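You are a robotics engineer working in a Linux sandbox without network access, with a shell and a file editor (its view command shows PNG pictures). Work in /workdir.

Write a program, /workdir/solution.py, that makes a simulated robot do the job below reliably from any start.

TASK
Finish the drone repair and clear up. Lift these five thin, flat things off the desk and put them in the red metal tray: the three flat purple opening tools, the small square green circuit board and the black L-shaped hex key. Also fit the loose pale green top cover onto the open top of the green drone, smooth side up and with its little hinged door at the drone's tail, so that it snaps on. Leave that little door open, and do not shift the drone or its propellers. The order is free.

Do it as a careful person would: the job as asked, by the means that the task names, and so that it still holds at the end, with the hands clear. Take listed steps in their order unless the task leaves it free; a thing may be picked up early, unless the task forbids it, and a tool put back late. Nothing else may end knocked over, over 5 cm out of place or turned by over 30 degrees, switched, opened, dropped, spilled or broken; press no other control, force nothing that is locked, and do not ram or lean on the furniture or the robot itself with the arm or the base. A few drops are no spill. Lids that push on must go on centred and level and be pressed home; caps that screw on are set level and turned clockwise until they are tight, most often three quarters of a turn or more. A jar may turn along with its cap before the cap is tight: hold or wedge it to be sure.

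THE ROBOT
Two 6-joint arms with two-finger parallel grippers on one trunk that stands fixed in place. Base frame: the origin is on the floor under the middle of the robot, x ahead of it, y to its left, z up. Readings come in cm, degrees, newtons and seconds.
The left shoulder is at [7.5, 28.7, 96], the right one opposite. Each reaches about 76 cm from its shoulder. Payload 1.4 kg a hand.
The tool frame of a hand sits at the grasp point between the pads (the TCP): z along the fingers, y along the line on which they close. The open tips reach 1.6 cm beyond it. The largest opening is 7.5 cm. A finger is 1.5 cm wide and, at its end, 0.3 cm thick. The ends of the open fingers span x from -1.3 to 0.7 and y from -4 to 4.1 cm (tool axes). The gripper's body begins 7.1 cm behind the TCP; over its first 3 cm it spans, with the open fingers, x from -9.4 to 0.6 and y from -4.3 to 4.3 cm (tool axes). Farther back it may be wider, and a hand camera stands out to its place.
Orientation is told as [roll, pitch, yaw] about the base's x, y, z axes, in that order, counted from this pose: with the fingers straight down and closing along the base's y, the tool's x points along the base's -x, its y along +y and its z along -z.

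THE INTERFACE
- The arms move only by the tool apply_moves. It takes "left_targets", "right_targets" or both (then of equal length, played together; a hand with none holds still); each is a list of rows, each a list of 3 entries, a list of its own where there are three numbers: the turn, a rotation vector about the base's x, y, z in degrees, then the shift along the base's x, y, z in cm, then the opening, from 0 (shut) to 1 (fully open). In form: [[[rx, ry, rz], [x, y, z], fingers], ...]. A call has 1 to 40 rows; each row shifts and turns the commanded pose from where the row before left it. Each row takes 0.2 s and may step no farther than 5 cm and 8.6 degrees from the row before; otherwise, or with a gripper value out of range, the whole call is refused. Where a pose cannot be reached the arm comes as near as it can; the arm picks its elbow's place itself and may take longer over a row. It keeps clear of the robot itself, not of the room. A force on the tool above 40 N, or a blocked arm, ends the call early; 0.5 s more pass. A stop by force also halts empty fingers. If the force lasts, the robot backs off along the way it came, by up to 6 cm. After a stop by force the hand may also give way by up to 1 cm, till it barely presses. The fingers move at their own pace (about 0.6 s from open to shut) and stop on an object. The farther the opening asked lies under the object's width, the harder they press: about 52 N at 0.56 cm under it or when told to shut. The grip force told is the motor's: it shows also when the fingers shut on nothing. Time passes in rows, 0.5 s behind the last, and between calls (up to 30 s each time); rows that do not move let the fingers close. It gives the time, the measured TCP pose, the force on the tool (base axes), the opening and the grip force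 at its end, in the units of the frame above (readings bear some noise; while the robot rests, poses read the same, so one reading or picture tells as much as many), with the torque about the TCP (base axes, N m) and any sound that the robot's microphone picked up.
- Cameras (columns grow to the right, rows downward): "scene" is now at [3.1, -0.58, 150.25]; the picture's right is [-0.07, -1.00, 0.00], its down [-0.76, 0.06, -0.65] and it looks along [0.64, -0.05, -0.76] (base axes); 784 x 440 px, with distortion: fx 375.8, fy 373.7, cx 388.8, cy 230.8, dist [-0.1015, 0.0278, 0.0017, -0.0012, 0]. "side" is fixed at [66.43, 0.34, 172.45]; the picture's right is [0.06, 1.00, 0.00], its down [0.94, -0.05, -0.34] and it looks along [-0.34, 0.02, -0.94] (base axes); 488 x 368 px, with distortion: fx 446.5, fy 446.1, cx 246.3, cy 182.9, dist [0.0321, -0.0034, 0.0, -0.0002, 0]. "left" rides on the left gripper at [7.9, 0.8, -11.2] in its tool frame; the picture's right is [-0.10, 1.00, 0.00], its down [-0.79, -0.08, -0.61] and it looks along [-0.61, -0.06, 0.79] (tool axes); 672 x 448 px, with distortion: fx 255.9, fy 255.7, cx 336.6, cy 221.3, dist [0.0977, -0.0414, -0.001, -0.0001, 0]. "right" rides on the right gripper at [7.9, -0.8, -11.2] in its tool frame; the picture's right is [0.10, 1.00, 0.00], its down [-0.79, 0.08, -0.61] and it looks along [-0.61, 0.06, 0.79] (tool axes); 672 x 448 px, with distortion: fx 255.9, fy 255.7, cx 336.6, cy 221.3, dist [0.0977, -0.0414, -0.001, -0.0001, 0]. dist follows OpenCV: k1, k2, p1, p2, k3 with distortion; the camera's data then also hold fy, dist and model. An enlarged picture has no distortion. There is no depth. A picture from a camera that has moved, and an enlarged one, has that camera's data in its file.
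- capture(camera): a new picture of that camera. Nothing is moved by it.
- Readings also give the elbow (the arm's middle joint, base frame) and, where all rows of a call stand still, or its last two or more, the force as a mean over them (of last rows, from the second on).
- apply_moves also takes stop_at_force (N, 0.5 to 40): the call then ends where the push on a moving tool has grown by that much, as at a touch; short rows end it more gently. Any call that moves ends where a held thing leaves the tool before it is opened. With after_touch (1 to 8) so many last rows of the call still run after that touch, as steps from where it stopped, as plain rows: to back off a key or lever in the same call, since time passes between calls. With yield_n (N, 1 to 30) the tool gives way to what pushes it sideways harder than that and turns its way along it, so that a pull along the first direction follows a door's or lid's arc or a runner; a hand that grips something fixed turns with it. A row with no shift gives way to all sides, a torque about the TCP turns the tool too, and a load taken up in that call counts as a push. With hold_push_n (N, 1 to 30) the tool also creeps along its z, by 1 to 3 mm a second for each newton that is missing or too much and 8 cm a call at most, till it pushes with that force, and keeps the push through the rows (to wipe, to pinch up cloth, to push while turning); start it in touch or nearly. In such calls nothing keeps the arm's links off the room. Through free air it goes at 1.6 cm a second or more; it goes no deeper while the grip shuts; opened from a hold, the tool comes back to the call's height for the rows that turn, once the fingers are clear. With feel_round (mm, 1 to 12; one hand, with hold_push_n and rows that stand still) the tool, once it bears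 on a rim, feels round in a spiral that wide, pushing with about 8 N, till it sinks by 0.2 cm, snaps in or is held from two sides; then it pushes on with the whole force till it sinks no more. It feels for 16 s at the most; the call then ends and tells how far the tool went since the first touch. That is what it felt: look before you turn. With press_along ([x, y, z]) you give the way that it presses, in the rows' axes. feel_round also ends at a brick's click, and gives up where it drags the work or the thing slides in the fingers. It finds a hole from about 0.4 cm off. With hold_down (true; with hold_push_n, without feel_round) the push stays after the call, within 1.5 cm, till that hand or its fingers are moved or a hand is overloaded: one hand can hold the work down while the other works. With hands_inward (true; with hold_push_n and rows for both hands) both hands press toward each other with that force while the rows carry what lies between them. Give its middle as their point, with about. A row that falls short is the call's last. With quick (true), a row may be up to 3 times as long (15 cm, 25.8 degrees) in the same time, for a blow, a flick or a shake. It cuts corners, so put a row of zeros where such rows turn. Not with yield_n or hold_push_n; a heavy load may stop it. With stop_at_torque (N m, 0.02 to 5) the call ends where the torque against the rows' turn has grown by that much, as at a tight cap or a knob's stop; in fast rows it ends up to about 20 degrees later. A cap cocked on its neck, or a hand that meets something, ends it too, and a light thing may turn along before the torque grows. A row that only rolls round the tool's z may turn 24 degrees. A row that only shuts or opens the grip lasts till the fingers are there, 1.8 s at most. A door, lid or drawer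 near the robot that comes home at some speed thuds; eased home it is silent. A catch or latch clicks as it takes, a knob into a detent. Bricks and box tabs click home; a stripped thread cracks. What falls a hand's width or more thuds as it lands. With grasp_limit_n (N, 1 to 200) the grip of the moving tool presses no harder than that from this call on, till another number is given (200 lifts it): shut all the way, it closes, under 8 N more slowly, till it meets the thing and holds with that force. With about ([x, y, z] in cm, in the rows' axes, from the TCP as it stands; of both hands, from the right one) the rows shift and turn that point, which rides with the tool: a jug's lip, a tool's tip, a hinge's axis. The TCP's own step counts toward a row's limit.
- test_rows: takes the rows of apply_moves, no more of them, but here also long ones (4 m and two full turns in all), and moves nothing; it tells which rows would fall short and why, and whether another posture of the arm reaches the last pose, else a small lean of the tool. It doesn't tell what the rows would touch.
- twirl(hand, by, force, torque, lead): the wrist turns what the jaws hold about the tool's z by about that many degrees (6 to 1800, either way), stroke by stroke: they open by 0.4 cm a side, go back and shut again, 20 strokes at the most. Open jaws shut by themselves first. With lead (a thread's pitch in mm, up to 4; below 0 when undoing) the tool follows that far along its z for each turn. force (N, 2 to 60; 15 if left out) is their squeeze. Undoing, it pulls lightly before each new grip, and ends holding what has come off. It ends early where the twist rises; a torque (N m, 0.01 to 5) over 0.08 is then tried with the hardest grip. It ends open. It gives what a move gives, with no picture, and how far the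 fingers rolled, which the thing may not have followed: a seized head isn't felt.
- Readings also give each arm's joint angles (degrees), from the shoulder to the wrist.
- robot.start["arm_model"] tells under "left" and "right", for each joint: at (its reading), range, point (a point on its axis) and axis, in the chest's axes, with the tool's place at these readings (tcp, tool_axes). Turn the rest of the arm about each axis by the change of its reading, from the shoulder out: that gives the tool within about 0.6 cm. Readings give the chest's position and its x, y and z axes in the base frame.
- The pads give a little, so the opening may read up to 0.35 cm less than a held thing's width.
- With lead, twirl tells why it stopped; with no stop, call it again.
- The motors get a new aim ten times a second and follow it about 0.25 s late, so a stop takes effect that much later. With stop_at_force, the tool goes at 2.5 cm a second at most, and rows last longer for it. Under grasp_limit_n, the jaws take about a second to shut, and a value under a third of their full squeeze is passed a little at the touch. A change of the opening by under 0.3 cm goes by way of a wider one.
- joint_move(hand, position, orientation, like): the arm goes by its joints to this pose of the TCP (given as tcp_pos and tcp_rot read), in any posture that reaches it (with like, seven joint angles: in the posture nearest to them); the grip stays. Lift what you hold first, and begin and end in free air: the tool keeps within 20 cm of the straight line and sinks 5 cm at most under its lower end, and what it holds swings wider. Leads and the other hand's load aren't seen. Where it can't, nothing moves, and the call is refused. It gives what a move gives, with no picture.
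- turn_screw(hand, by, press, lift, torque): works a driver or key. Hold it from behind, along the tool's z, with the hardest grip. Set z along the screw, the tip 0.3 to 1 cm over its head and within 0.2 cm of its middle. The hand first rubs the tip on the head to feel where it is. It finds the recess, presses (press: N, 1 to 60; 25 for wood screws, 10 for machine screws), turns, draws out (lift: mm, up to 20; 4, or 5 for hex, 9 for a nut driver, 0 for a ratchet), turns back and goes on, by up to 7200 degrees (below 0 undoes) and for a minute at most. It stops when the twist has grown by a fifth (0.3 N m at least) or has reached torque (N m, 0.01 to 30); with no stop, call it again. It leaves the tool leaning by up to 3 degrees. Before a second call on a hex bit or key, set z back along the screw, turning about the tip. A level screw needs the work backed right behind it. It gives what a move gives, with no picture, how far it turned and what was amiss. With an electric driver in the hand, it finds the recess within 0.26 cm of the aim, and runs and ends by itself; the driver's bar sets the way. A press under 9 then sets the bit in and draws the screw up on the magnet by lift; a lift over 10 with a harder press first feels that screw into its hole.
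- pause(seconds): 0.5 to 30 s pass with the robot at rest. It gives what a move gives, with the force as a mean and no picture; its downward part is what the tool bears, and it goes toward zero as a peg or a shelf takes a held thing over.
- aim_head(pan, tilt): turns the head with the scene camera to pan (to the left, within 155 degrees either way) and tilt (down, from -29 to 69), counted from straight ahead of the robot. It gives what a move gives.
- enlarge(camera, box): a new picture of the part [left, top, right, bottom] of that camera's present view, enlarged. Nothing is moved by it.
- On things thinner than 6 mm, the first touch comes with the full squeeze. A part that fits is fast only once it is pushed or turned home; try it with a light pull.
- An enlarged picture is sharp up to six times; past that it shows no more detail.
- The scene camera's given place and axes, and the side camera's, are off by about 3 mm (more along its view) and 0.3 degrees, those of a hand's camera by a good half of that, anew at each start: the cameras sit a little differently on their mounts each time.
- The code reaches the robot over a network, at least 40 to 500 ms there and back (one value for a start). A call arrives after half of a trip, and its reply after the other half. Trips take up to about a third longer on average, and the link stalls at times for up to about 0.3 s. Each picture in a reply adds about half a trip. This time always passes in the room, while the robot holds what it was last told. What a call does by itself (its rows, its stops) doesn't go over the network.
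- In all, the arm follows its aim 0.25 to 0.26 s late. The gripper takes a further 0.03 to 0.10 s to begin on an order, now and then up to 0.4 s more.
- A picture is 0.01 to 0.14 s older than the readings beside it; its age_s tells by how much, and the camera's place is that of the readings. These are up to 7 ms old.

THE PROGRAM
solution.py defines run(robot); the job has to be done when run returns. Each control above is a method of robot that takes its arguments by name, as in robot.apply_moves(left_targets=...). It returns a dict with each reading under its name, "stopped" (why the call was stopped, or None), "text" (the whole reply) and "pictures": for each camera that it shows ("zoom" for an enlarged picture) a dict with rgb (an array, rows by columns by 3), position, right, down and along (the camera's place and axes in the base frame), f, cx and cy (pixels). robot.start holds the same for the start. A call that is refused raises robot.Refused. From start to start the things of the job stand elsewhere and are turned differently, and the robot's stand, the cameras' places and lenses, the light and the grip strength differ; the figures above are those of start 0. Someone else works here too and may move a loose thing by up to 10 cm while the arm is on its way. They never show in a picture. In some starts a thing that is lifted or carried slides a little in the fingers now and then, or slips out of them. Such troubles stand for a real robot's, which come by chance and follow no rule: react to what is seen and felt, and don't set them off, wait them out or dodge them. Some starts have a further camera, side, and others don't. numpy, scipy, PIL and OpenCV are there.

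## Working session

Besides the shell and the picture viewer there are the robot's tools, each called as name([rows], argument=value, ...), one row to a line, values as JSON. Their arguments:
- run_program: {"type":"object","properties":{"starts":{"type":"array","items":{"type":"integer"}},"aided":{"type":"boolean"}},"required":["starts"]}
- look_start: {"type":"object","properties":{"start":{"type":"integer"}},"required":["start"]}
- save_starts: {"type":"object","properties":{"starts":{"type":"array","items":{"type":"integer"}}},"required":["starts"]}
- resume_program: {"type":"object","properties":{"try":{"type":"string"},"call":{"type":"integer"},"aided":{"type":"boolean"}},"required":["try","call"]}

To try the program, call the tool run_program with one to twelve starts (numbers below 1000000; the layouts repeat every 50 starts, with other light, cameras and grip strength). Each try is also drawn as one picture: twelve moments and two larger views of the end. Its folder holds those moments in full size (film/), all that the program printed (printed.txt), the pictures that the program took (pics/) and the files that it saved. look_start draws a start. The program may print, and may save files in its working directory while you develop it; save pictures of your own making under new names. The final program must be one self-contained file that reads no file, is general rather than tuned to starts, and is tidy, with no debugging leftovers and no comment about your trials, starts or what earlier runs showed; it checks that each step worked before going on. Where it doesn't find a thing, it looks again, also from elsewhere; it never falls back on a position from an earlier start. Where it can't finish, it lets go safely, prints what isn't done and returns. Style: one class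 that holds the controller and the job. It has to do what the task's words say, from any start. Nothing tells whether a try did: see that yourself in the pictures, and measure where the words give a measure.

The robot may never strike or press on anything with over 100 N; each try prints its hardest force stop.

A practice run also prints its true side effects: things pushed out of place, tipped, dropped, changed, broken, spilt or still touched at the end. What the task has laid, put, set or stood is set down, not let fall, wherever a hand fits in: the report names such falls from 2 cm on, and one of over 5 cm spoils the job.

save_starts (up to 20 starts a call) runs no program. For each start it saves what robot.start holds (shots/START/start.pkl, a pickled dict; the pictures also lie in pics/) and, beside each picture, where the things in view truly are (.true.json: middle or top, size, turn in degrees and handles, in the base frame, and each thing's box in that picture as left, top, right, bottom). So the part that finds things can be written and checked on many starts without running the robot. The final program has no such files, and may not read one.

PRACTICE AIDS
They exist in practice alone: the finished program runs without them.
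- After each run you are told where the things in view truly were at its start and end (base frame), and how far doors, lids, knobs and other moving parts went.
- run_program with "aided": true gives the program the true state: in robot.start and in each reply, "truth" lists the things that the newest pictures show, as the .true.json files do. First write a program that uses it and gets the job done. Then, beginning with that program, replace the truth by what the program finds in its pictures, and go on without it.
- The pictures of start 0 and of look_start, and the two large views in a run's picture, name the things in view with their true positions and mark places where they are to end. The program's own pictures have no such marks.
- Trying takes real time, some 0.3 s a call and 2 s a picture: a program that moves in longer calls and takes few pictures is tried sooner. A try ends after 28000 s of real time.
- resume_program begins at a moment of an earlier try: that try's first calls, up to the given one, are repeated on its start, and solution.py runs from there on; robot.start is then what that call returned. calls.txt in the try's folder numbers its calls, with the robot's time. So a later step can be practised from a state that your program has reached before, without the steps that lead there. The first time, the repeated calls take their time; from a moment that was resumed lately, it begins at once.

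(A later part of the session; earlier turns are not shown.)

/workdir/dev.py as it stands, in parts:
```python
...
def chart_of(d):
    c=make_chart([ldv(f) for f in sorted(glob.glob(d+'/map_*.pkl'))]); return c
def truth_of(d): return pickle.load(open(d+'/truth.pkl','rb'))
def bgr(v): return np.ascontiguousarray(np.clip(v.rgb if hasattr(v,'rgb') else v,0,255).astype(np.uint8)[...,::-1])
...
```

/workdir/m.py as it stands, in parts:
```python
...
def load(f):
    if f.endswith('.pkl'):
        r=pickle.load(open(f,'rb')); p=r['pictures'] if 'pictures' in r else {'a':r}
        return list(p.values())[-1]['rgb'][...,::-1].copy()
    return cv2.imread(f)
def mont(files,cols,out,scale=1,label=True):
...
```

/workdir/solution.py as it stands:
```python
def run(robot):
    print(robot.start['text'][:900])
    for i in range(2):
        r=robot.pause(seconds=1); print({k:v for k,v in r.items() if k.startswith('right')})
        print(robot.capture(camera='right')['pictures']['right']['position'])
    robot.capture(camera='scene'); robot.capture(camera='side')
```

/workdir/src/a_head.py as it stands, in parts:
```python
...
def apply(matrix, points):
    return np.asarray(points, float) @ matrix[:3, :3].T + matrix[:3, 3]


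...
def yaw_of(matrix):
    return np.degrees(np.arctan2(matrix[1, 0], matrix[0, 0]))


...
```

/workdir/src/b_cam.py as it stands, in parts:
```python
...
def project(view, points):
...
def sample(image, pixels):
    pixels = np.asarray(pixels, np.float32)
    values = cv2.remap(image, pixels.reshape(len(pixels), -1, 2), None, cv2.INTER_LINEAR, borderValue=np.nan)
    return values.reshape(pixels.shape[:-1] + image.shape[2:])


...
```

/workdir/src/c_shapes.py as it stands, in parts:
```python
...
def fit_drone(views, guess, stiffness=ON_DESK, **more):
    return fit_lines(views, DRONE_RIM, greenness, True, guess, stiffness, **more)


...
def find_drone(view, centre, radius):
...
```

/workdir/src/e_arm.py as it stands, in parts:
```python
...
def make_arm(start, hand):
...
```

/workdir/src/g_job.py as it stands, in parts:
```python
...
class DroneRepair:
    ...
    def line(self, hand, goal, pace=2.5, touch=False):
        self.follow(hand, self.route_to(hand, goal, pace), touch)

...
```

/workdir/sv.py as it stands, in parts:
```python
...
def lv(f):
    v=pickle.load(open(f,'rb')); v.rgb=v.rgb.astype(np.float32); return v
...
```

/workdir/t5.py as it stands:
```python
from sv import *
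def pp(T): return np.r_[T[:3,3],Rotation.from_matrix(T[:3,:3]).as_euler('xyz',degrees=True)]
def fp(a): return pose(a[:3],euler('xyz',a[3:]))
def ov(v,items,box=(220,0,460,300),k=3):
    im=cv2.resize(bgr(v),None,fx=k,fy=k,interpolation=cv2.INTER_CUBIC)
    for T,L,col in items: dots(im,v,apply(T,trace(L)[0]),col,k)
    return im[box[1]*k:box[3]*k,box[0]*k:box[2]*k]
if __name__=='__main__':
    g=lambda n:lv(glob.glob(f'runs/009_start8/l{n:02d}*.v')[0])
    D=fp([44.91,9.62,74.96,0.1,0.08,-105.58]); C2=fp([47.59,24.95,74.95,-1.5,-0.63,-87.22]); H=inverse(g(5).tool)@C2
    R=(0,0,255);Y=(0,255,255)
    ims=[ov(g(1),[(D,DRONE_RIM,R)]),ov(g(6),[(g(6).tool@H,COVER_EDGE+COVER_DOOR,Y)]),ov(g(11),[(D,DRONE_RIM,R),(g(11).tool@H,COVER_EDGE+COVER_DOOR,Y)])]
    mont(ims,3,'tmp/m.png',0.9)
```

```bash
cd /workdir && cat src/f_*.py; cat zv.py t11.py dev.py sv.py; ls runs
```

```text
# ---------------------------------------------------------------- the gripper and the room it has

FULL_OPENING = 7.5
TIP = 1.6                                                  # from the TCP to the ends of the fingers
MARGINS = (0.1, 0.25, 0.45, 0.7, 1.1)                      # the grades in which room is measured
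RELIEF_CELL = 0.1
DESK_FACE = 1.0                                            # how much of the desk's front face the map shows
WRIST = np.r_[slab((-9.4, 0.6), (-5.5, 5.5), (-7.1, -7.1), 1.5), slab((6.2, 9.6), (-3, 3), (-9.9, -9.9), 1.5),
              slab((11, 11), (-3, 3), (-11.7, -11.7), 1.5)]


def finger_points(shut, opening, swell=0.0):
    """What the finger on the tool's +y sweeps between two openings."""
    slices = []
    for up in (-swell, 0.4, 0.9, 1.5, 2.1, 2.8, 3.5, 4.3, 5.2, 6.2, 7.4, 8.7):
        outside = opening / 2 + np.interp(up, (0, 2.5, 4.5, 6.8), (0.3, 0.7, 1.5, 2.6))
        slices.append(slab((-0.5 - up - swell, 0.6 + swell), (shut / 2 - swell, outside + swell), (TIP - up, TIP - up),
                           0.45 + up / 8))
    return np.vstack(slices)


def gripper_points(shut, opening):
    finger = finger_points(shut, opening)
    return np.r_[finger, finger * (1, -1, 1), WRIST]


def gripper_solids(tool, opening):
    """Convex parts of the gripper, a little swollen, as its camera sees them."""
    finger = finger_points(opening, opening, 0.2)
    parts = [finger[finger[:, 2] > -2], finger[finger[:, 2] < -1]]
    parts += [part * (1, -1, 1) for part in parts] + [slab((-9.4, 1.2), (-6, 6), (-13, -6.8), 3)]
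    return [apply(tool, part) for part in parts]


def tool_pose(point, heading, tilt=0.0, skew=0.0):
    """The tool with its fingertips at a point: tilted about the pinch, camera side down, and skewed across it."""
    turn = euler("ZYX", (heading, -tilt, skew)) @ DOWN
    return pose(point - turn @ (np.clip(tilt / 30, -0.45, 0.45), 0, TIP), turn)


def cells_of(points):
    """Row and column of points in a relief."""
    cells = np.round((MAP_CORNER - points[..., :2]) / RELIEF_CELL).astype(int)
    return cells[..., 0].clip(0, MAP_SHAPE[0] // 2 - 1), cells[..., 1].clip(0, MAP_SHAPE[1] // 2 - 1)


def disc(radius):
    return cv2.getStructuringElement(cv2.MORPH_ELLIPSE, (2 * round(radius / RELIEF_CELL) + 1,) * 2)


def relief_of(points, radius):
    """A map of heights above the desk, from the points that stand there."""
    relief = np.zeros((MAP_SHAPE[0] // 2, MAP_SHAPE[1] // 2), np.float32)
    np.maximum.at(relief, cells_of(points), points[:, 2] - DESK)
    return cv2.dilate(relief, disc(radius))


def drone_relief(drone, body=True):
    blades = np.array(DRONE_BLADES)
    middles = blades + np.diff(blades, axis=1) * [[0.1], [-0.25]]
    parts = [(trace(blades, 0.1)[0], 0.3, 0.2), (trace(middles, 0.1)[0], 0.75, 0.2),
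             (trace(DRONE_MOTORS, 0.1)[0], 1.0, 0.6), (trace(DRONE_ARMS, 0.1)[0], 0.6, 0.4)]
    if body:
        parts += [(trace(DRONE_RIM, 0.1)[0], 0.5, 0.1), (slab((-5.8, 6.2), (-1.5, 1.5), (4, 4)), 1.2, 1.0)]
    return np.max([relief_of(apply(raised(drone, above), points), radius) for points, radius, above in parts], 0)


def tray_walls(tray):
    x, y = TRAY_HALF
    spans = [((-x, x), (side * y,) * 2) for side in (-1, 1)] + [((side * x,) * 2, (-y, y)) for side in (-1, 1)]
    return [apply(tray, np.r_[slab(xs, ys, (0.3, 0.3), 0.1), slab(xs, ys, (TRAY_HEIGHT,) * 2, 0.1)]) for xs, ys in spans]


def near_walls(tray, eye):
    """The tray's walls that are seen from outside, and so hide a part of its floor."""
    return [wall for wall in tray_walls(tray) if (eye - wall.mean(0))[:2] @ (wall.mean(0) - tray[:3, 3])[:2] > 0]


def in_tray(tray, points, margin=0.0):
    return (np.abs(apply(inverse(tray), points)[..., :2]) < TRAY_HALF - margin).all(-1)


def study_desk(chart):
    """The x of the desk's front edge, and a relief of the large things that stand at the back."""
    masks = colours(chart.rgb[::2, ::2])
    edge = MAP_CORNER[0] - RELIEF_CELL * np.flatnonzero(masks["wood"][:, 60:-60].mean(1) > 0.4).max() + DESK_FACE
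    relief = np.zeros(masks["wood"].shape, np.float32)
    for colour, height in (("blue", 0.6), ("grey", 2.6)):
        solid = cv2.morphologyEx(masks[colour].astype(np.uint8), cv2.MORPH_CLOSE, disc(0.3))
        relief[cv2.morphologyEx(solid, cv2.MORPH_OPEN, disc(3.0)) > 0] = height
    relief[cells_of(np.array([edge + 3, 0]))[0]:] = 0
    return edge, relief


def ceilings(relief, margins=MARGINS):
    """For each margin, the heights that a point must stay above to keep it."""
    grown = [cv2.dilate(relief, disc(margin)) for margin in margins]
    return [np.where(heights > 0, DESK + heights + margin, -np.inf) for heights, margin in zip(grown, margins)]


def carried(poses, points):
    poses = np.asarray(poses)
    return points @ poses[:, :3, :3].transpose(0, 2, 1) + poses[:, None, :3, 3]


def room(levels, poses, points):
    """For each pose, the widest margin that its points keep; 0 where they would touch."""
    places = carried(poses, points)
    cells = cells_of(places)
    return np.max([margin * (places[..., 2] > level[cells]).all(1) for margin, level in zip(MARGINS, levels)], 0)


def tightness(margin):
    return np.where(margin > 0, 0.5 / np.maximum(margin, 0.1), np.inf)



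# ---------------------------------------------------------------- planning

HOVER = 4.8                                                # height for looking and for carrying
TILTS = (-15, 0, 10, 20, 30)


def heading_of(place, direction):
    along = place[:3, :3] @ euler("z", direction)[:, 0]
    return np.degrees(np.arctan2(along[1], along[0]))


def within_reach(arm, tools):
    """Which poses the arm reaches, and can also rise from."""
    joints, good = solve(arm, tools)
    good[good] = solve(arm, raised(tools[good], HOVER), joints[good])[1] if good.any() else []
    return good


def pinch_options(name, place, arm, levels, edge):
    """Ways to pinch a thing where it lies, the best first."""
    options = []
    for rank, (x, y, direction, width) in enumerate(THINGS[name].pinches):
        point = np.r_[apply(place, (x, y, 0))[:2], max(place[2, 3], DESK)]
        skews = (0,) if width > 2.5 else np.array([0, 1, -1]) * min(9, 7 / width)
        ways = list(product(heading_of(place, direction) + np.array([0, 180]), TILTS, skews))
        tools = np.array([tool_pose(point, *way) for way in ways])
        reached = within_reach(arm, tools)
        for slack in (1.8, 1.1):
            opening = width + slack
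            tips = carried(tools, np.array([(0, side * opening / 2, TIP) for side in (-1, 1)]))
            overhang = np.clip(edge + 0.5 - tips[..., 0], 0, 1)
            overhang[tips[..., 2] > tips[:, ::-1, 2] + 0.1] *= 0.3     # the higher finger cannot catch on the edge
            costs = (0.2 * rank + 0.9 / slack + tightness(room(levels, tools, gripper_points(width, opening)))
                     + 6 * overhang.sum(1) + [(tilt / 25) ** 2 + 0.8 * bool(skew) for _, tilt, skew in ways])
            options += [SimpleNamespace(cost=cost, tool=tool, width=width, opening=opening, shift=None)
                        for cost, tool, good in zip(costs, tools, reached) if good and cost < 8]
    return sorted(options, key=lambda option: option.cost)


def slide_option(name, place, arm, relief, edge):
    """The best way to draw a thing into the open with the fingertips pressed on it, or None."""
    thing, levels = THINGS[name], ceilings(relief)
    gaps = RELIEF_CELL * cv2.distanceTransform(np.uint8(relief == 0), cv2.DIST_L2, 5)
    body = apply(place, thing.body)
    x, y, direction, width = thing.pinches[0]
    point = apply(place, (x, y, 0)) + (0, 0, thing.height)
    shifts = [euler("z", angle) @ (length, 0, 0) for angle in range(0, 360, 20) for length in (2.5, 4, 6, 9)]

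    def trouble(shift):
        crowding = [np.mean(np.exp(-gaps[cells_of(body + share * shift)] / 0.6)) for share in (0, 0.2, 0.4, 0.7, 1)]
        end = body + shift
        return (30 * max(crowding) + 10 * np.mean(crowding) + max(0, 3.5 - gaps[cells_of(end)].min())
                + 0.5 * max(0, np.linalg.norm((point + shift - arm.points[0])[:2]) - 50)
                + 2 * max(0, edge + 1.5 - end[:, 0].min()) + 0.1 * np.linalg.norm(shift))

    turns = (0, 90, 180, 270) if width > 2.5 else (90, 270)
    ways = list(product(heading_of(place, direction) + np.array(turns), TILTS))
    tools = np.array([tool_pose(point, *way) for way in ways])
    opening = 1.5 if name == "cover" else 2.2
    for shift in sorted(shifts, key=trouble)[:10]:
        stations = [pose(share * shift) @ tools for share in (0, 0.5, 1)]
        costs = tightness(np.min([room(levels, poses, gripper_points(opening, opening)) for poses in stations], 0))
        costs += [(tilt / 25) ** 2 for _, tilt in ways]
        costs[~(within_reach(arm, tools) & within_reach(arm, stations[-1]))] = np.inf
        if costs.min() < 8:
            return SimpleNamespace(tool=tools[costs.argmin()], opening=opening, shift=shift)
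    return None


def berths_in(tray, arm, headings=range(0, 360, 15), step=1.0):
    """The poses with the fingertips on the tray's floor that the arm reaches."""
    points = apply(tray, slab((-3.5, 3.5), (-2.5, 2.5), (TRAY_FLOOR, TRAY_FLOOR), step))
    upright = np.array([tool_pose(np.zeros(3), heading, tilt) for heading in headings for tilt in TILTS])
    tools = np.concatenate([pose(point) @ upright for point in points])
    return tools[within_reach(arm, tools)]


def best_berth(name, hold, berths, costs, tray, levels, pile):
    """The cost and the tool pose at which to let go of a thing that is held in a given way."""
    points = np.r_[apply(hold, THINGS[name].body), [(0, 0, TIP)]]
    places = carried(berths, points)
    below = pile[cells_of(places)]
    lifts = (DESK + TRAY_FLOOR + below - places[..., 2]).max(1)
    lean = np.degrees(np.arccos(np.abs((berths @ hold)[:, 2, 2]).clip(0, 1)))
    tools = berths.copy()
    tools[:, 2, 3] += lifts
    costs = costs + tightness(room(levels, tools, points)) + (lean / 15) ** 2 + 3 * below.mean(1) + below.max(1)
    costs[(lean > 24) | ~in_tray(tray, places).all(1)] = np.inf
    return (costs.min(), tools[costs.argmin()]) if len(costs) else (np.inf, None)
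from t5 import *
import sys
d=glob.glob('runs/'+sys.argv[1]+'*')[0]; k=float(sys.argv[2]); box=list(map(int,sys.argv[3].split(','))); ims=[]
for n in sys.argv[5:]:
    v=lv(f'{d}/l{int(n):02d}.v'); im=cv2.resize(bgr(v)[box[1]:box[3],box[0]:box[2]],None,fx=k,fy=k,interpolation=cv2.INTER_CUBIC); cv2.putText(im,n,(3,20),0,0.7,(0,255,255),2); ims.append(im)
    print(n,'tip',apply(v.tool,(0,0,TIP)),pp(v.tool)[3:],'corr',difference(v.tool,v.before),'w',v.width)
mont(ims,int(sys.argv[4]),'tmp/m.png',1)
import sys,time
exec(open('/workdir/solution.py').read())
from sv import lv
for i in map(int,sys.argv[1:]):
    st=pickle.load(open(f'/workdir/shots/{i}/start.pkl','rb'))
    s=X(SimpleNamespace(start=st)); s.note=lambda *a: print('  ',*[fmt(x) for x in a]) if a[0]=='plan' else None
    def survey():
        s.chart=lv(f'/workdir/tmp/chart{i}.v'); s.chart.hidden=cv2.dilate(np.uint8(~s.chart.seen), np.ones((5, 5))); s.edge,s.clutter=study_desk(s.chart)
    s.survey=survey
    t=time.time(); s.take_stock(); print(i,'stock %.1f s'%(time.time()-t),len(s.berths),'edge %.1f'%s.edge); t=time.time()
    for name in list(s.loose):
        try:
            p=s.plan('left' if name=='cover' else 'right',name)
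            if p.shift is not None:
                s.loose[name]=pose(p.shift)@s.loose[name]; p=s.plan('left' if name=='cover' else 'right',name)
            if p.shift is None and name!='cover': s.stowed[name]=inverse(s.tray)@p.end@p.hold
        except RuntimeError as e: print('  ',e)
        s.loose.pop(name)
    print('   plan %.1f s'%(time.time()-t))
import glob,pickle,os,time
for f in sorted(glob.glob('/workdir/src/[a-f]_*.py')): exec(compile(open(f).read(),f,'exec'))
from m import mont
def ldv(f):
    r=pickle.load(open(f,'rb')); v=make_view(list(r['pictures'].values())[-1]); v.state=r.get('state'); return v
def chart_of(d):
    c=make_chart([ldv(f) for f in sorted(glob.glob(d+'/map_*.pkl'))]); return c
def truth_of(d): return pickle.load(open(d+'/truth.pkl','rb'))
def bgr(v): return np.ascontiguousarray(np.clip(v.rgb if hasattr(v,'rgb') else v,0,255).astype(np.uint8)[...,::-1])
def dots(im,v,P,col=(0,0,255),k=1):
    for u in project(v,P):
        if np.abs(u).max()<5000: cv2.circle(im,(int((u[0]+.5)*k*16-8),int((u[1]+.5)*k*16-8)),16,col,-1,cv2.LINE_AA,4)
    return im
np.set_printoptions(precision=2,suppress=True,linewidth=170)
from dev import *
import sys
def lv(f):
    v=pickle.load(open(f,'rb')); v.rgb=v.rgb.astype(np.float32); return v
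if __name__=='__main__':
    ims=[]
    for f in sys.argv[3:]:
        im=bgr(lv(f)); cv2.putText(im,os.path.basename(f),(3,14),0,0.5,(0,255,255)); ims.append(im)
    mont(ims,int(sys.argv[1]),'tmp/m.png',float(sys.argv[2]))
003_start0
004_start0
005_start16
006_start0
006_start1
006_start10
006_start11
006_start2
006_start3
006_start4
006_start5
006_start6
006_start7
006_start8
006_start9
007_start3
007_start8
008_start8
009_start8
010_start8
011_start8
012_start108
012_start158
012_start208
012_start58
013_start2
014_start10
015_start8
016_start2
016_start8
017_start11
017_start6
018_start52
018_start61
019_start0
019_start1
019_start6
020_start1
```

View /workdir/start0/pics/000_scene.png

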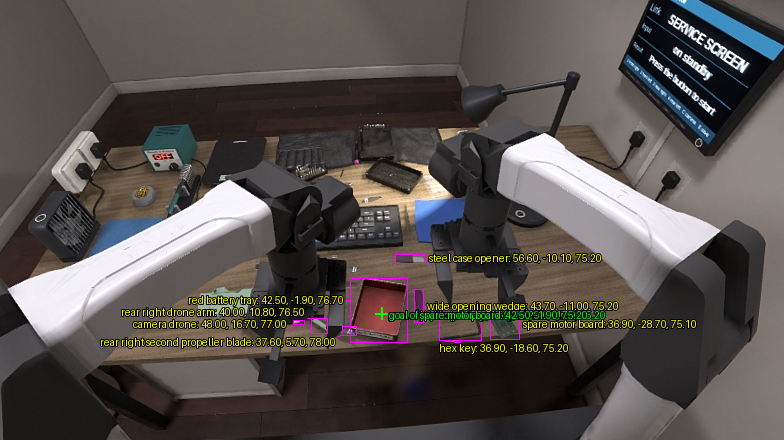

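```bash
cd /workdir && cat runs/019_start0/log.txt | cut -c1-150; cat runs/019_start0/printed.txt | cut -c1-400; ls runs/019_start0 | head -80
```

```text
   9 L00 drone 1.00 [48.50 17.18 75.01 | 0.0 -0.1 -7.0]
   9 L00 tray 0.97 [42.91 -1.54 75.03 | -0.1 0.4 165.0]
   9 L00 stock hex key 0.86 [35.78 -18.35 75.00 | 0.0 0.0 -86.5]
   9 L00 stock wedge 0.97 [44.06 -10.48 75.00 | 0.0 0.0 175.9]
   9 L00 stock pry tool 0.97 [58.38 -19.45 75.00 | 0.0 0.0 77.1]
   9 L00 stock case opener 0.98 [56.93 -9.63 75.00 | 0.0 0.0 79.6]
   9 L00 stock board 0.98 [37.26 -28.32 75.00 | 0.0 0.0 15.7]
   9 L00 stock cover 0.91 [47.48 30.73 75.00 | -0.0 0.0 -87.5]
   9 L00 plan hex key 35.84 -19.34 75.00 h93 t-0 s9 op1.6 cost 3.2/4.8 -> 43.78 -0.22 75.24 h-60 t-0 s0
  46 L01 spot hex key 0.79 [35.83 -18.32 75.00 | 0.0 0.0 -86.8]
  56 L02 spot hex key 0.85 [35.88 -18.32 75.00 | 0.0 0.0 -87.3]
  63 L02 shut hex key 0.42 [36.19 -19.36 76.26 | 170.8 0.1 -87.4]
  63 L03 hold hex key 0.83 [0.01 0.21 0.00 | -0.0 0.0 -2.8]
  67 L04 hold hex key 0.69 [-0.09 -0.01 0.00 | 0.0 -0.0 0.4]
  76 L05 hold hex key 0.70 [0.00 -0.10 0.02 | 0.0 -0.0 -0.1]
  76 L05 tray 0.70 [-0.04 -0.05 0.02 | 0.1 -0.0 -0.2]
  76 L05 berth 1.54 [43.89 -0.32 76.80 | 180.0 0.0 120.0]
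  86 L06 hold hex key 0.66 [-0.02 -0.05 0.01 | -0.0 0.0 0.1]
  86 L06 tray 0.88 [-0.01 -0.01 0.04 | 0.1 0.0 -0.1]
  98 L07 stowed hex key 0.54 [0.05 -0.76 -0.16 | 173.8 -6.7 -44.8]
  98 L07 plan wedge 46.38 -10.64 75.06 h-4 t10 s4 op2.8 cost 3.1/5.0 -> 41.31 -0.51 75.80 h150 t10 s0
 106 L08 spot wedge 0.96 [44.04 -10.52 75.00 | 0.0 0.0 175.8]
 118 L09 spot wedge 0.98 [43.99 -10.51 75.00 | 0.0 0.0 175.5]
 128 L09 shut wedge 1.52 [45.93 -10.89 76.41 | 175.9 9.8 175.6]
 128 L10 hold wedge 0.72 [0.11 0.15 0.00 | 0.0 -0.0 -2.7]
 132 L10 EVENT None stopped in row 3 (right hand): the held thing left the tool; the commanded pose is now the measured one 46.14 -10.84 77.15 h-4 t10
 142 L10 drone 0.99 [48.50 17.18 75.01 | 0.0 -0.1 -7.1]
 142 L10 tray 0.98 [42.91 -1.54 75.03 | -0.1 0.4 165.0]
 142 L10 stock wedge 0.98 [44.09 -10.72 75.00 | 0.0 0.0 178.1]
 142 L10 stock pry tool 0.97 [58.38 -19.46 75.00 | 0.0 0.0 77.2]
 142 L10 stock case opener 0.98 [56.92 -9.63 75.00 | 0.0 0.0 79.9]
 142 L10 stock board 0.98 [37.27 -28.32 75.00 | 0.0 0.0 15.7]
 142 L10 stock cover 0.89 [47.48 30.73 75.00 | -0.0 0.0 -87.5]
 142 L10 plan wedge 46.51 -10.80 75.15 h-2 t20 s-0 op2.8 cost 2.8/4.4 -> 44.91 -1.45 75.85 h0 t20 s0
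 173 L11 spot wedge 0.96 [43.98 -10.76 75.00 | 0.0 0.0 177.8]
 183 L12 spot wedge 0.95 [43.98 -10.75 75.00 | 0.0 0.0 178.2]
 190 L12 shut wedge 1.53 [45.99 -10.66 76.48 | 179.7 20.5 178.2]
 190 L13 hold wedge 0.74 [0.03 -0.15 -0.00 | 0.0 0.0 -1.7]
 194 L14 hold wedge 0.85 [0.12 -0.05 -0.00 | 0.0 0.0 1.1]
 198 L14 EVENT thud stopped in row 4 (right hand): the held thing left the tool; the commanded pose is now the measured one 45.45 -5.54 79.68 h-0 t20 
 208 L14 drone 0.99 [48.50 17.18 75.01 | 0.0 -0.1 -7.0]
 208 L14 tray 0.98 [42.91 -1.54 75.03 | -0.1 0.4 165.0]
 208 L14 stock wedge 0.86 [55.26 -20.47 75.00 | 180.0 0.0 -27.1]
 208 L14 stock pry tool 0.95 [58.40 -19.48 75.00 | 0.0 0.0 78.2]
 208 L14 stock case opener 0.98 [56.93 -9.63 75.00 | 0.0 0.0 79.9]
 208 L14 stock board 0.98 [37.26 -28.32 75.00 | 0.0 0.0 15.7]
 208 L14 stock cover 0.89 [47.48 30.73 75.00 | -0.0 0.0 -87.5]
 208 L14 plan wedge 53.04 -19.33 75.00 h-27 t-0 s0 op3.5 cost 1.0/2.5 -> 40.63 -0.41 75.70 h-30 t-0 s0
 239 L15 spot wedge 0.98 [55.29 -20.52 75.00 | 180.0 0.0 -27.6]
 250 L16 spot wedge 0.97 [55.30 -20.50 75.00 | 180.0 0.0 -27.5]
 260 L16 shut wedge 1.60 [53.04 -19.16 76.24 | 179.9 -0.1 152.6]
 260 L17 hold wedge 0.92 [-0.10 -0.37 0.00 | 0.0 -0.0 -2.1]
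 264 L18 hold wedge 0.74 [0.03 -0.04 -0.00 | -0.0 0.0 -0.3]
 271 L19 hold wedge 0.44 [-0.13 0.17 -0.00 | 0.0 0.0 -1.8]
 271 L19 tray 0.96 [0.02 -0.02 0.03 | 0.0 -0.1 0.0]
 271 L19 berth 1.53 [40.72 -0.65 76.93 | 180.0 0.0 158.0]
 278 L20 hold wedge 0.22 [-0.24 -0.27 -0.00 | 0.0 0.0 -3.3]
 278 L20 tray 0.99 [0.00 -0.02 0.01 | 0.0 -0.1 0.3]
 290 L21 stowed wedge 0.84 [0.26 -0.44 0.57 | 0.0 -0.3 -10.9]
 290 L21 plan pry tool 58.40 -19.48 75.00 h-102 t-0 s0 op2.5 cost 1.0/2.8 -> 43.01 -3.12 75.70 h0 t-0 s0
 298 L22 spot pry tool 0.95 [58.63 -19.29 75.00 | 0.0 0.0 79.2]
 309 L23 spot pry tool 0.94 [58.62 -19.34 75.00 | 0.0 0.0 79.2]
 319 L23 shut pry tool 0.75 [58.71 -19.14 76.34 | 179.8 -0.3 79.2]
 319 L24 hold pry tool 0.88 [0.19 -0.15 0.00 | 0.0 0.0 -1.0]
 323 L25 hold pry tool 0.93 [-0.02 0.12 0.00 | 0.0 -0.0 0.8]
 330 L26 hold pry tool 0.87 [0.18 -0.01 0.00 | -0.0 0.0 0.1]
 330 L26 tray 0.95 [0.03 0.06 0.03 | -0.1 -0.1 -0.3]
 330 L26 berth 1.58 [42.49 -2.89 77.02 | -180.0 0.0 -180.0]
 338 L27 hold pry tool 0.84 [0.07 0.19 -0.00 | 0.0 -0.0 -3.0]
 338 L27 tray 1.00 [-0.01 -0.01 0.00 | -0.0 -0.1 0.1]
 347 L28 stowed pry tool 0.95 [-0.12 0.50 -0.57 | 0.0 -0.2 2.9]
 347 L28 plan case opener 57.11 -8.61 75.12 h-100 t-15 s0 op4.0 cost 1.3/5.0 -> 40.91 -1.52 76.22 h-15 t-15 s-0
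 356 L29 spot case opener 0.79 [57.02 -9.67 75.00 | 0.0 0.0 80.9]
 367 L30 spot case opener 0.84 [57.01 -9.65 75.00 | 0.0 0.0 80.9]
 377 L30 shut case opener 2.07 [57.24 -9.06 76.42 | 179.8 -15.3 81.3]
 392 L31 drone 0.99 [48.50 17.18 75.01 | 0.0 -0.1 -7.1]
 392 L31 tray 0.97 [42.91 -1.54 75.03 | -0.1 0.4 165.0]
 392 L31 stock case opener 0.97 [57.12 -9.64 75.00 | 0.0 0.0 80.3]
 392 L31 stock board 0.98 [37.26 -28.32 75.00 | 0.0 0.0 15.8]
 392 L31 stock cover 0.89 [47.48 30.73 75.00 | -0.0 0.0 -87.5]
 392 L31 plan case opener 57.29 -8.62 75.12 h-100 t-15 s0 op4.0 cost 1.3/4.9 -> 40.92 -1.52 76.22 h-15 t-15 s-0
 421 L32 spot case opener 0.73 [57.26 -9.65 75.00 | 0.0 0.0 79.9]
 432 L33 spot case opener 0.66 [57.31 -9.61 75.00 | 0.0 0.0 79.8]
 443 L33 shut case opener 2.08 [57.24 -8.91 76.29 | -179.8 -15.3 80.1]
 443 L34 hold case opener 0.94 [-0.08 0.30 0.00 | 0.0 0.0 -1.6]
 447 L35 hold case opener 0.75 [-0.02 0.02 -0.00 | -0.0 -0.0 0.0]
 455 L36 hold case opener 0.45 [0.52 -0.21 0.01 | 0.1 0.0 -2.5]
 455 L36 tray 0.86 [0.01 0.01 0.03 | -0.0 -0.1 0.4]
 455 L36 berth 3.73 [40.98 -1.91 77.65 | 180.0 -15.0 173.0]
 466 L37 hold case opener 0.68 [-0.34 -0.07 -0.00 | 0.0 -0.0 -2.5]
 466 L37 tray 0.96 [0.02 0.01 0.04 | -0.1 -0.1 -0.3]
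 478 L38 stowed case opener 0.67 [-0.10 0.06 -1.46 | 0.4 -0.6 1.5]
 478 L38 plan board 37.57 -28.24 75.06 h16 t10 s-0 op6.2 cost 1.1/5.7 -> 43.35 -1.84 76.56 h75 t10 s0
 486 L39 spot board 0.94 [37.23 -28.44 75.00 | 0.0 0.0 15.7]
 495 L40 spot board 0.93 [37.24 -28.44 75.00 | 0.0 0.0 15.9]
 504 L40 shut board 4.31 [37.38 -28.40 76.21 | 179.9 10.2 -163.9]
 504 L41 hold board 0.62 [-0.27 -0.00 0.00 | -0.0 0.0 -0.6]
 507 L42 hold board 0.62 [0.03 -0.10 -0.00 | -0.0 0.0 -0.1]
 514 L43 hold board 0.49 [-0.12 0.12 -0.00 | -0.0 -0.0 0.8]
 514 L43 tray 0.78 [-0.01 -0.02 0.03 | 0.0 -0.1 -0.4]
 514 L43 berth 4.56 [43.40 -1.91 78.08 | -180.0 10.0 -105.0]
 524 L44 hold board 0.53 [0.00 -0.03 -0.00 | -0.0 -0.0 0.3]
 524 L44 tray 0.83 [-0.00 0.05 -0.00 | 0.1 -0.0 0.1]
 536 L45 stowed board 0.81 [0.42 0.01 -1.65 | 0.1 -0.3 -1.3]
 544 L45 plan cover 47.83 31.75 75.23 h-88 t30 s0 op7.2 cost 2.4/4.4 -> 48.44 17.52 78.51 h-7 t33 s-1
 550 L46 drone 0.89 [48.52 17.20 75.02 | 0.1 0.1 -7.1]
 550 L46 plan cover 47.83 31.75 75.23 h-88 t30 s0 op7.2 cost 2.4/4.4 -> 48.47 17.53 78.52 h-7 t32 s-1
 557 L47 spot cover 0.94 [47.48 30.79 75.03 | -0.6 -0.1 -87.8]
 566 L48 spot cover 0.76 [47.46 30.95 75.12 | -0.9 -1.2 -87.8]
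 576 L48 shut cover 5.27 [47.58 32.75 76.71 | -179.6 30.1 92.5]
 576 L49 hold cover 0.75 [0.25 -0.31 0.08 | 0.3 -2.8 1.3]
 580 L50 hold cover 0.78 [0.03 -0.03 0.03 | 0.2 -0.3 -0.2]
 588 L51 hold cover 0.71 [0.02 -0.00 0.01 | 0.1 -0.6 -0.1]
 594 L51 down 1.20 False [0.05 -0.04 1.09 | -0.1 0.2 -0.2]
 594 L52 hold cover 0.74 [-0.04 -0.05 0.01 | -0.2 -0.2 -0.0]
 601 L52 down 0.30 False [0.18 0.07 0.45 | -0.2 -0.5 0.2]
 607 L52 down 0.00 False [0.20 -0.06 0.31 | -0.1 -0.5 -0.1]
 611 L52 EVENT snap None 48.63 17.60 78.69 h-7 t28 s-1
 613 L52 down -0.20 True [0.38 -0.13 0.26 | -0.1 -0.8 -0.1]
 616 L53 seated 0.68 True [0.19 0.07 0.04 | -3.0 -0.2 -0.3]
Setback: the right arm stopped: stopped in row 3 (right hand): the held thing left the tool; the commanded pose is now the measured one
Setback: the right arm stopped: stopped in row 4 (right hand): the held thing left the tool; the commanded pose is now the measured one
Setback: the right camera does not recognise the desk
stowed 5 snapped True t 616.2 cpu 163
calls.txt
chart00.v
chart10.v
chart14.v
chart31.v
film
film.png
l01.v
l02.v
l03.v
l04.v
l05.v
l06.v
l07.v
l08.v
l09.v
l10.v
l11.v
l12.v
l13.v
l14.v
l15.v
l16.v
l17.v
l18.v
l19.v
l20.v
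l21.v
l22.v
l23.v
l24.v
l25.v
l26.v
l27.v
l28.v
l29.v
l30.v
l32.v
l33.v
l34.v
l35.v
l36.v
l37.v
l38.v
l39.v
l40.v
l41.v
l42.v
l43.v
l44.v
l45.v
l46.v
l47.v
l48.v
l49.v
l50.v
l51.v
l52.v
l53.v
log.txt
pics
printed.txt
solution.py
```

```bash
cd /workdir && cat x8.py | head -50; for r in 016_start2 016_start8 017_start11 017_start6 018_start52 018_start61; do echo == $r; grep -i wedge runs/$r/printed.txt | cut -c1-160 | head -12; done; python3 - <<'E'
from sv import *
c=lv('runs/019_start0/chart00.v'); im=bgr(c); cv2.imwrite('tmp/c.png',cv2.resize(im,None,fx=0.55,fy=0.55,interpolation=cv2.INTER_AREA))
E
grep -n "down\|hold cover" runs/019_start6/log.txt; python3 sv.py 2 0.9 runs/019_start0/l51.v runs/019_start0/l53.v $(ls runs/019_start6/l*.v | tail -3 | sed -n '1p;3p')
```

```text
def run(robot):
    s=X(robot); h='left'
    for k in PARK: s.swing(k,PARK[k])
    s.survey(); s.save('chart',s.chart)
    D,qd=find_drone(s.chart,(47,15),28); C,qc=find_cover(s.chart,(47,25),28)
    G=pose((-1.4,0.4,TIP),euler('z',180)@DOWN)
    s.swing(h,raised(D@G,9)); v1=s.look(h,'drone'); D,qd=fit_drone([v1],D,NEARLY_LEVEL); print('D',pp(D),qd)
    s.swing(h,raised(C@G,9)); v=s.look(h,'hover'); C,qc=fit_cover([v],C)
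    s.opening[h]=7.2
    s.line(h,raised(C@G,2.5)); v=s.look(h,'low'); C,qc=fit_cover([v],C)
    s.line(h,raised(C@G,0.8),1)
    s.line(h,raised(C@G,-0.6),0.5)
    s.grip(h,0,grasp_limit_n=25); v=s.look(h,'shut'); s.show(h,'shut'); C2,qc=fit_cover([v],C,NEARLY_LEVEL)
    H=inverse(s.tool(h))@C2
    s.line(h,raised(s.tool(h),7)); v=s.look(h,'up')
    C3,qc=fit_cover([v],s.tool(h)@H,NEARLY_LEVEL*.3); H2=inverse(s.tool(h))@C3; print('slip',difference(H2,H),qc); H=H2
    SEAT=pose((0.55,-0.05,3.1),euler('xy',[-2,-2.6]))
    goal=D@SEAT@inverse(H)
    s.line(h,raised(goal,2.5)); v=s.look(h,'over')
    s.line(h,raised(goal,1.0),1); s.settle(h,raised(goal,0.4)); s.settle(h,raised(goal,0.1),n=2)
    v=s.look(h,'p'); print('rel',pp(inverse(D)@s.tool(h)@H),s.state[h+'_force'])
    s.grip(h,6.3); s.show(h,'open')
    def see(n):
        v=s.look(h,n); Cn,q=fit_cover([v],D@SEAT,NEARLY_LEVEL*.3); print(n,'seen',pp(inverse(D)@Cn),'%.2f'%q); return v
    def truth():
        for t in robot.capture(camera=h)['truth']:
            if t['name'] in('camera drone','drone top cover','battery door'): print('  T',t['name'],t['centre'],t.get('yaw'),t.get('tilt'),t.get('axis'),t.get('pivot'))
    see('released')
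    s.line(h,raised(s.tool(h),5)); see('after'); truth()
    s.grip(h,1.5)
    P=D@pose((0.3,0,4.5+TIP),euler('z',180)@DOWN)
    s.line(h,raised(P,1.0)); s.line(h,P,0.5); s.look(h,'touch'); s.show(h,'touch')
    for i in range(7):
        s.send(h,[pose((0,0,-z)) for z in np.linspace(0,1.2,4)]); s.look(h,'press'); print('press',pp(inverse(D)@s.tool(h)),s.state[h+'_force'],s.state['stopped'])
    s.send(h,[pose((0,0,z)) for z in np.linspace(0,8.4,8)])
    s.line(h,raised(s.tool(h),3)); s.grip(h,7.5); see('end'); truth()
== 016_start2
== 016_start8
wedge t0 s0 F25 w 1.54 1.54 held; t0 s0 F12 w 1.57 1.57 held; t5 s0 F25 w None 0.02 LOST; t10 s0 F25 w None 0.0 LOST; t10 s0 F10 w 1.41 0.0 LOST; t10 s0 F6 w 1.
== 017_start11
== 017_start6
== 018_start52
== 018_start61
91: 406 L48 hold cover 0.87 [0.05 -0.00 -0.04 | -0.8 -0.2 0.0]
92: 409 L49 hold cover 0.86 [-0.02 -0.01 -0.03 | -0.4 -0.4 0.1]
93: 414 L50 hold cover 0.76 [0.03 -0.01 0.02 | 0.3 -0.5 -0.0]
94: 420 L50 down 1.20 False [0.09 -0.08 0.86 | -0.2 0.0 0.1]
95: 420 L51 hold cover 0.80 [-0.04 0.03 -0.01 | 0.3 0.4 0.0]
96: 425 L51 down 0.30 False [-0.05 -0.02 0.33 | -0.3 -0.1 0.1]
98: 430 L51 down 0.00 True [0.15 -0.18 -0.04 | -0.2 0.2 0.4]
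```

View /workdir/tmp/c.png

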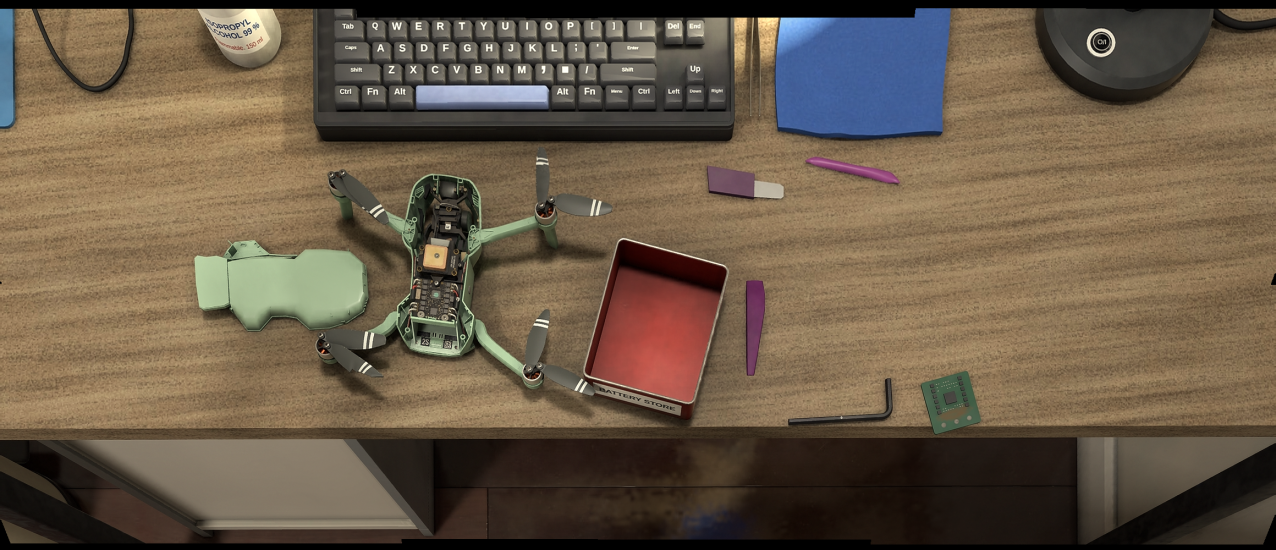

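View /workdir/tmp/m.png

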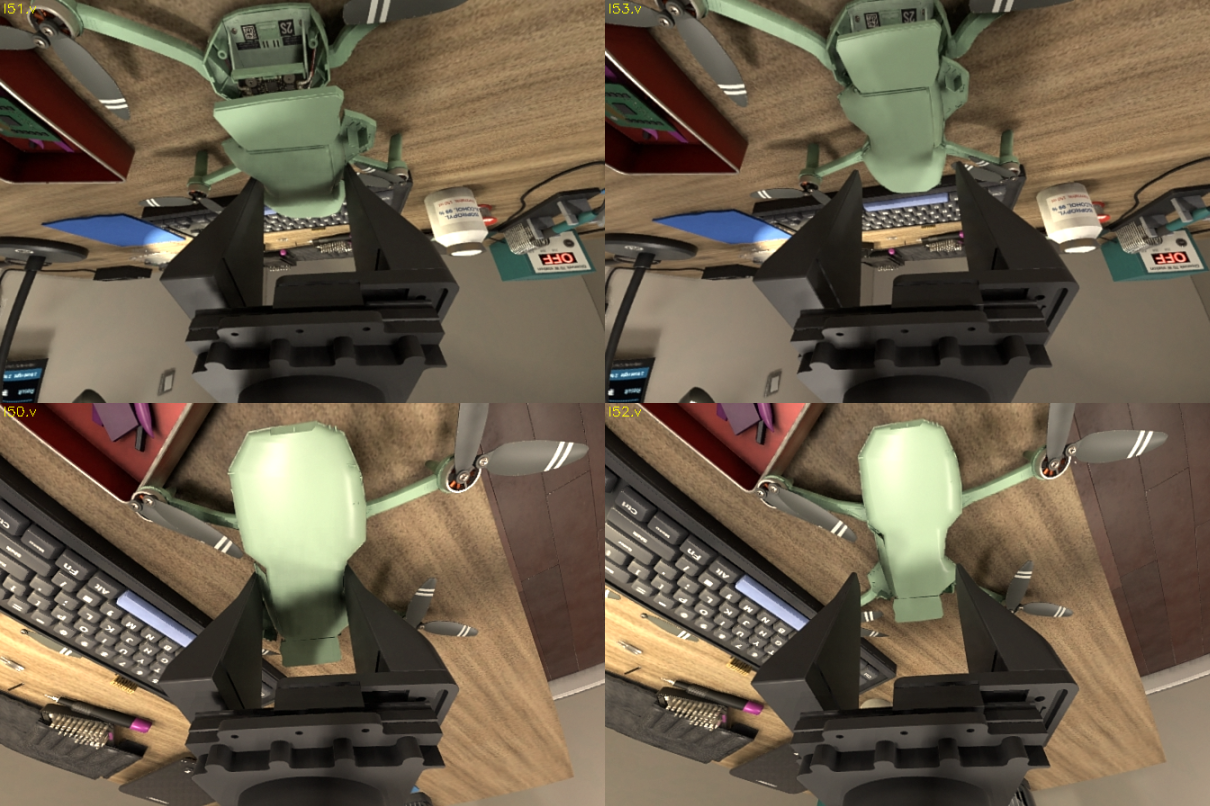

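```bash
cd /workdir && for r in 016_start8 017_start11 017_start6 018_start52 018_start61; do echo == $r; cat runs/$r/printed.txt | cut -c1-900 | head -5; done; tail -30 runs/018_start52/solution.py; python3 - <<'E'
from sv import *
st=pickle.load(open('shots/0/start.pkl','rb')); a=make_arm(st,'right'); print(a.range.T, a.at)
print([k for k in st])
m=[(os.path.dirname(f)[-6:],os.path.basename(f),getattr(lv(f),'matches',0)) for f in sorted(glob.glob('runs/019*/l*.v'))]
print(sorted(m,key=lambda x:x[2])[:14], np.median([x[2] for x in m]))
E
head -12 runs/019_start0/calls.txt | cut -c1-200
```

```text
== 016_start8
wedge t0 s0 F25 w 1.54 1.54 held; t0 s0 F12 w 1.57 1.57 held; t5 s0 F25 w None 0.02 LOST; t10 s0 F25 w None 0.0 LOST; t10 s0 F10 w 1.41 0.0 LOST; t10 s0 F6 w 1.44 0.05 LOST; t20 s0 F25 w 1.38 1.38 held; t20 s0 F10 w 1.4 1.4 held; skip; skip; skip; skip
board skip; skip; skip; skip; skip; skip; skip; skip; t-10 s0 F25 w 4.29 4.29 held; t-10 s0 F10 w 4.3 4.3 held; t0 s2 F25 w 4.32 4.32 held; t0 s2 F10 w 4.32 4.32 held
== 017_start11
Traceback (most recent call last):
== 017_start6
-1.8 t0 1.61 held; t3 1.60 held; t-3 1.59 held; t8 1.60 held; t20 1.63 held; t-10 1.59 held; t0 1.61 held; t0 1.65 held
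0.4 skip; skip; skip; skip; skip; skip; skip; skip
2.6 t0 1.00 held; t3 1.01 held; t-3 0.97 held; t8 0.94 held; t20 0.92 held; skip; skip; skip
== 018_start52
-2.5 t0 F25 1.65 1.61 held; t4 F25 1.63 1.65 held; skip; t10 F25 1.59 1.59 held; t20 F25 1.62 1.62 held; t10 F12 1.64 1.63 held; skip; skip
0.5 skip; skip; skip; skip; skip; skip; skip; skip
== 018_start61
-2.9 skip; skip; skip; t10 F25 1.60 1.59 held; t20 F25 1.60 1.60 held; t10 F12 1.65 1.64 held; t20 F12 1.62 1.65 held; t30 F20 1.61 1.61 held
-1.8 skip; t4 F25 1.60 1.60 held; skip; t10 F25 1.61 1.56 held; t20 F25 1.60 1.60 held; t10 F12 1.60 1.60 held; t20 F12 1.69 1.65 held; t30 F20 1.58 1.56 held
        super().survey(); s.save('chart%02d'%s.n,s.chart)
    def look(s,h):
        before=s.tool(h); s.n+=1
        v=super().look(h); v.tool=s.tool(h); v.joints=s.joints(h); v.before=before; v.held=s.held[h]; v.loose=dict(s.loose); v.width=s.width(h); v.hand=h
        s.save('l%02d'%s.n,v); return v
    def send(s,h,*a,**k):
        try: super().send(h,*a,**k)
        finally:
            if s.state.get('heard') or s.state['stopped']: s.note('EVENT',s.state.get('heard'),s.state['stopped'],tp(s.tool(h)))
def run(robot):
    t=time.process_time(); s=X(robot); s.run(); print('stowed',len(s.stowed),'snapped',s.snapped,'t',s.state['t'],'cpu %.0f'%(time.process_time()-t))
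def run(robot):
    s=X(robot); s.take_stock(); h='right'; name='wedge'
    def trial(x,tilt,force,skew=0,flip=0,depth=0.9):
        w=1.35-0.16*x
        def G():
            P=s.loose[name]; hd=wrap(heading_of(P,0)-20,180)+20+flip
            return tool_pose(np.r_[apply(P,(x,0,0))[:2],DESK],hd,tilt,skew)
        if room(ceilings(s.relief(name)),[G()],gripper_points(w,w+1.6))[0]<0.25 or not within_reach(s.arms[h],G()[None])[0]: return 'skip'
        s.opening[h]=5; s.travel(h,raised(G(),2.5)); s.spot(h,name)
        s.grip(h,w+1.6); s.lower(h,G(),1.0); g=G()
        s.line(h,raised(g,-depth),0.5,touch=True); ok='held'; w1=0
        try:
            s.grip(h,0,grasp_limit_n=force); w1=s.width(h); s.rise(h,1.2); robot.pause(seconds=15); s.line(h,raised(g,0.2),0.5)
        except RuntimeError: ok='LOST'
        r='t%d F%d %.2f %.2f %s'%(tilt,force,w1,s.width(h),ok)
        s.grip(h,w+1.6); s.rise(h,2.5); return r
    first=s.tray[0,3]>51
    for x in ((-2.9,-1.8) if first else (-2.5,0.5)):
        print(x,'; '.join(trial(x,*a) for a in [(0,25),(4,25),(-4,25),(10,25),(20,25),(10,12),(20,12),(30,20)]))
[[-148.  -88.    2.  -88.    2. -118.]
 [ 173.  118.  175.   88.  178.  118.]] [27.93 10.16 87.4  81.76 90.13 27.76]
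['stopped', 'text', 't', 'left_tcp_pos', 'left_tcp_rot', 'left_force', 'left_ft_torque', 'left_grip_width', 'left_grasp_force', 'left_joint angles', 'left_elbow', 'right_tcp_pos', 'right_tcp_rot', 'right_force', 'right_ft_torque', 'right_grip_width', 'right_grasp_force', 'right_joint angles', 'right_elbow', 'chest position', 'chest axes', 'head pan, tilt', 'pictures', 'arm_model']
[('start6', 'l32.v', 49), ('start6', 'l33.v', 49), ('start0', 'l45.v', 57), ('start6', 'l34.v', 58), ('start6', 'l07.v', 61), ('start1', 'l14.v', 63), ('start6', 'l41.v', 64), ('start1', 'l13.v', 65), ('start0', 'l44.v', 66), ('start0', 'l06.v', 68), ('start6', 'l12.v', 69), ('start6', 'l22.v', 69), ('start6', 'l23.v', 70), ('start0', 'l51.v', 71)] 98.0
1 3.9 s apply_moves
2 7.5 s apply_moves
3 9.2 s aim_head
4 9.8 s capture
5 10.5 s enlarge
6 11.2 s enlarge
7 12.0 s enlarge
8 12.8 s enlarge
9 13.7 s enlarge
10 14.4 s enlarge
11 15.2 s enlarge
12 15.9 s enlarge
```

```bash
cd /workdir && grep -n "plan cover\|shut cover\|seated" runs/019_start6/log.txt; python3 - <<'E'
from sv import *
T=truth_of('runs/006_start8')
if isinstance(T,dict): print(T.keys())
L=T if isinstance(T,list) else list(T.values())
for t in L:
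    if 'front left' in t['name'] or 'door' in t['name'] or 'cover' in t['name'] or t['name']=='camera drone': print({k:v for k,v in t.items() if k!='box'})
c=chart_of('runs/006_start8'); D,q=find_drone(c,(47,15),28); print(D[:3,3],yaw_of(D))
E
```

```text
81: 337 L41 plan cover SLIDE 52.25 36.67 76.30 h-88 t-0 s0 by [1.04 5.91 0.  ]
83: 352 L42 plan cover SLIDE 52.25 36.67 76.30 h-88 t-0 s0 by [1.04 5.91 0.  ]
87: 380 L45 plan cover 53.17 41.59 75.00 h92 t-0 s0 op7.2 cost 1.0/2.1 -> 52.64 18.94 78.30 h58 t-2 s2
90: 406 L47 shut cover 5.38 [53.02 41.64 76.68 | 179.8 -0.1 -88.2]
99: 433 L52 seated 0.81 True [0.17 -0.20 -0.02 | 0.0 0.6 0.5]
dict_keys(['hex key', 'red battery tray', 'wide opening wedge', 'pry tool', 'steel case opener', 'spare motor board', 'camera drone', 'front right second propeller blade', 'front right first propeller blade', 'front right motor', 'front right drone arm', 'drone camera', 'rear right first propeller blade', 'rear right second propeller blade', 'front left second propeller blade', 'rear right motor', 'battery door', 'rear right drone arm', 'drone top cover', 'screw of the rear right second propeller blade', 'screw of the rear right first propeller blade'])
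{'name': 'camera drone', 'centre': [44.7, 9.9, 77.0], 'size': [7.1, 14.0, 4.0], 'yaw': 162.0, 'tilt': 0, 'foot_top_z': [75.0, 79.0]}
{'name': 'front left second propeller blade', 'centre': [49.9, 5.4, 80.2], 'moves': 'turns', 'axis': [0.0, 0.0, 1.0], 'pivot': [51.5, 3.0, 80.3], 'now': 0.0, 'shut_open': [0.0, 360.0]}
{'name': 'battery door', 'centre': [47.1, 32.3, 76.5], 'moves': 'turns', 'axis': [-1.0, -0.04, -0.03], 'pivot': [45.3, 30.8, 76.2], 'now': 0.0, 'shut_open': [75.0, 0.0]}
{'name': 'drone top cover', 'centre': [47.4, 25.4, 75.6], 'size': [7.8, 12.8, 1.4], 'yaw': 180.0, 'tilt': 3, 'foot_top_z': [74.5, 76.7]}
[44.84  9.59 74.99] -105.73735699542206
```

```bash
cd /workdir && grep -n " drone " runs/019_start6/log.txt | tail -1; cat > t15.py <<'E'
from sv import *
ims=[]
for run,n in (('019_start0',46),('019_start6',42),('019_start6',52),('019_start0',53)):
    c=lv(f'runs/{run}/chart00.v'); c.hidden=None; D,q=find_drone(c,(47,15),28)
    v=lv(f'runs/{run}/l{n}.v'); 
    if n<50: D,q=fit_drone([v],D,NEARLY_LEVEL)
    k=40; X,Y=np.meshgrid(np.arange(7,-4,-1/k),np.arange(10.5,1.5,-1/k),indexing='ij')
    P=apply(D,np.stack([X,Y,np.full_like(X,5.15)],-1))
    im=bgr(np.nan_to_num(sample(v.rgb,project(v,P))))
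    for x in range(-3,7):
        for y in range(2,11): cv2.circle(im,(int((10.5-y)*k),int((7-x)*k)),2 if x or y!=4 else 4,(0,255,255),-1)
    for a,b in DRONE_BLADES[:2]: cv2.line(im,(int((10.5-a[1])*k),int((7-a[0])*k)),(int((10.5-b[1])*k),int((7-b[0])*k)),(0,0,255))
    ims.append(im)
mont(ims,4,'tmp/m.png',1)
E
python3 t15.py
```

```text
100: 441 L52 drone 0.09 [34.61 16.18 75.00 | 0.0 -0.0 54.2]
```

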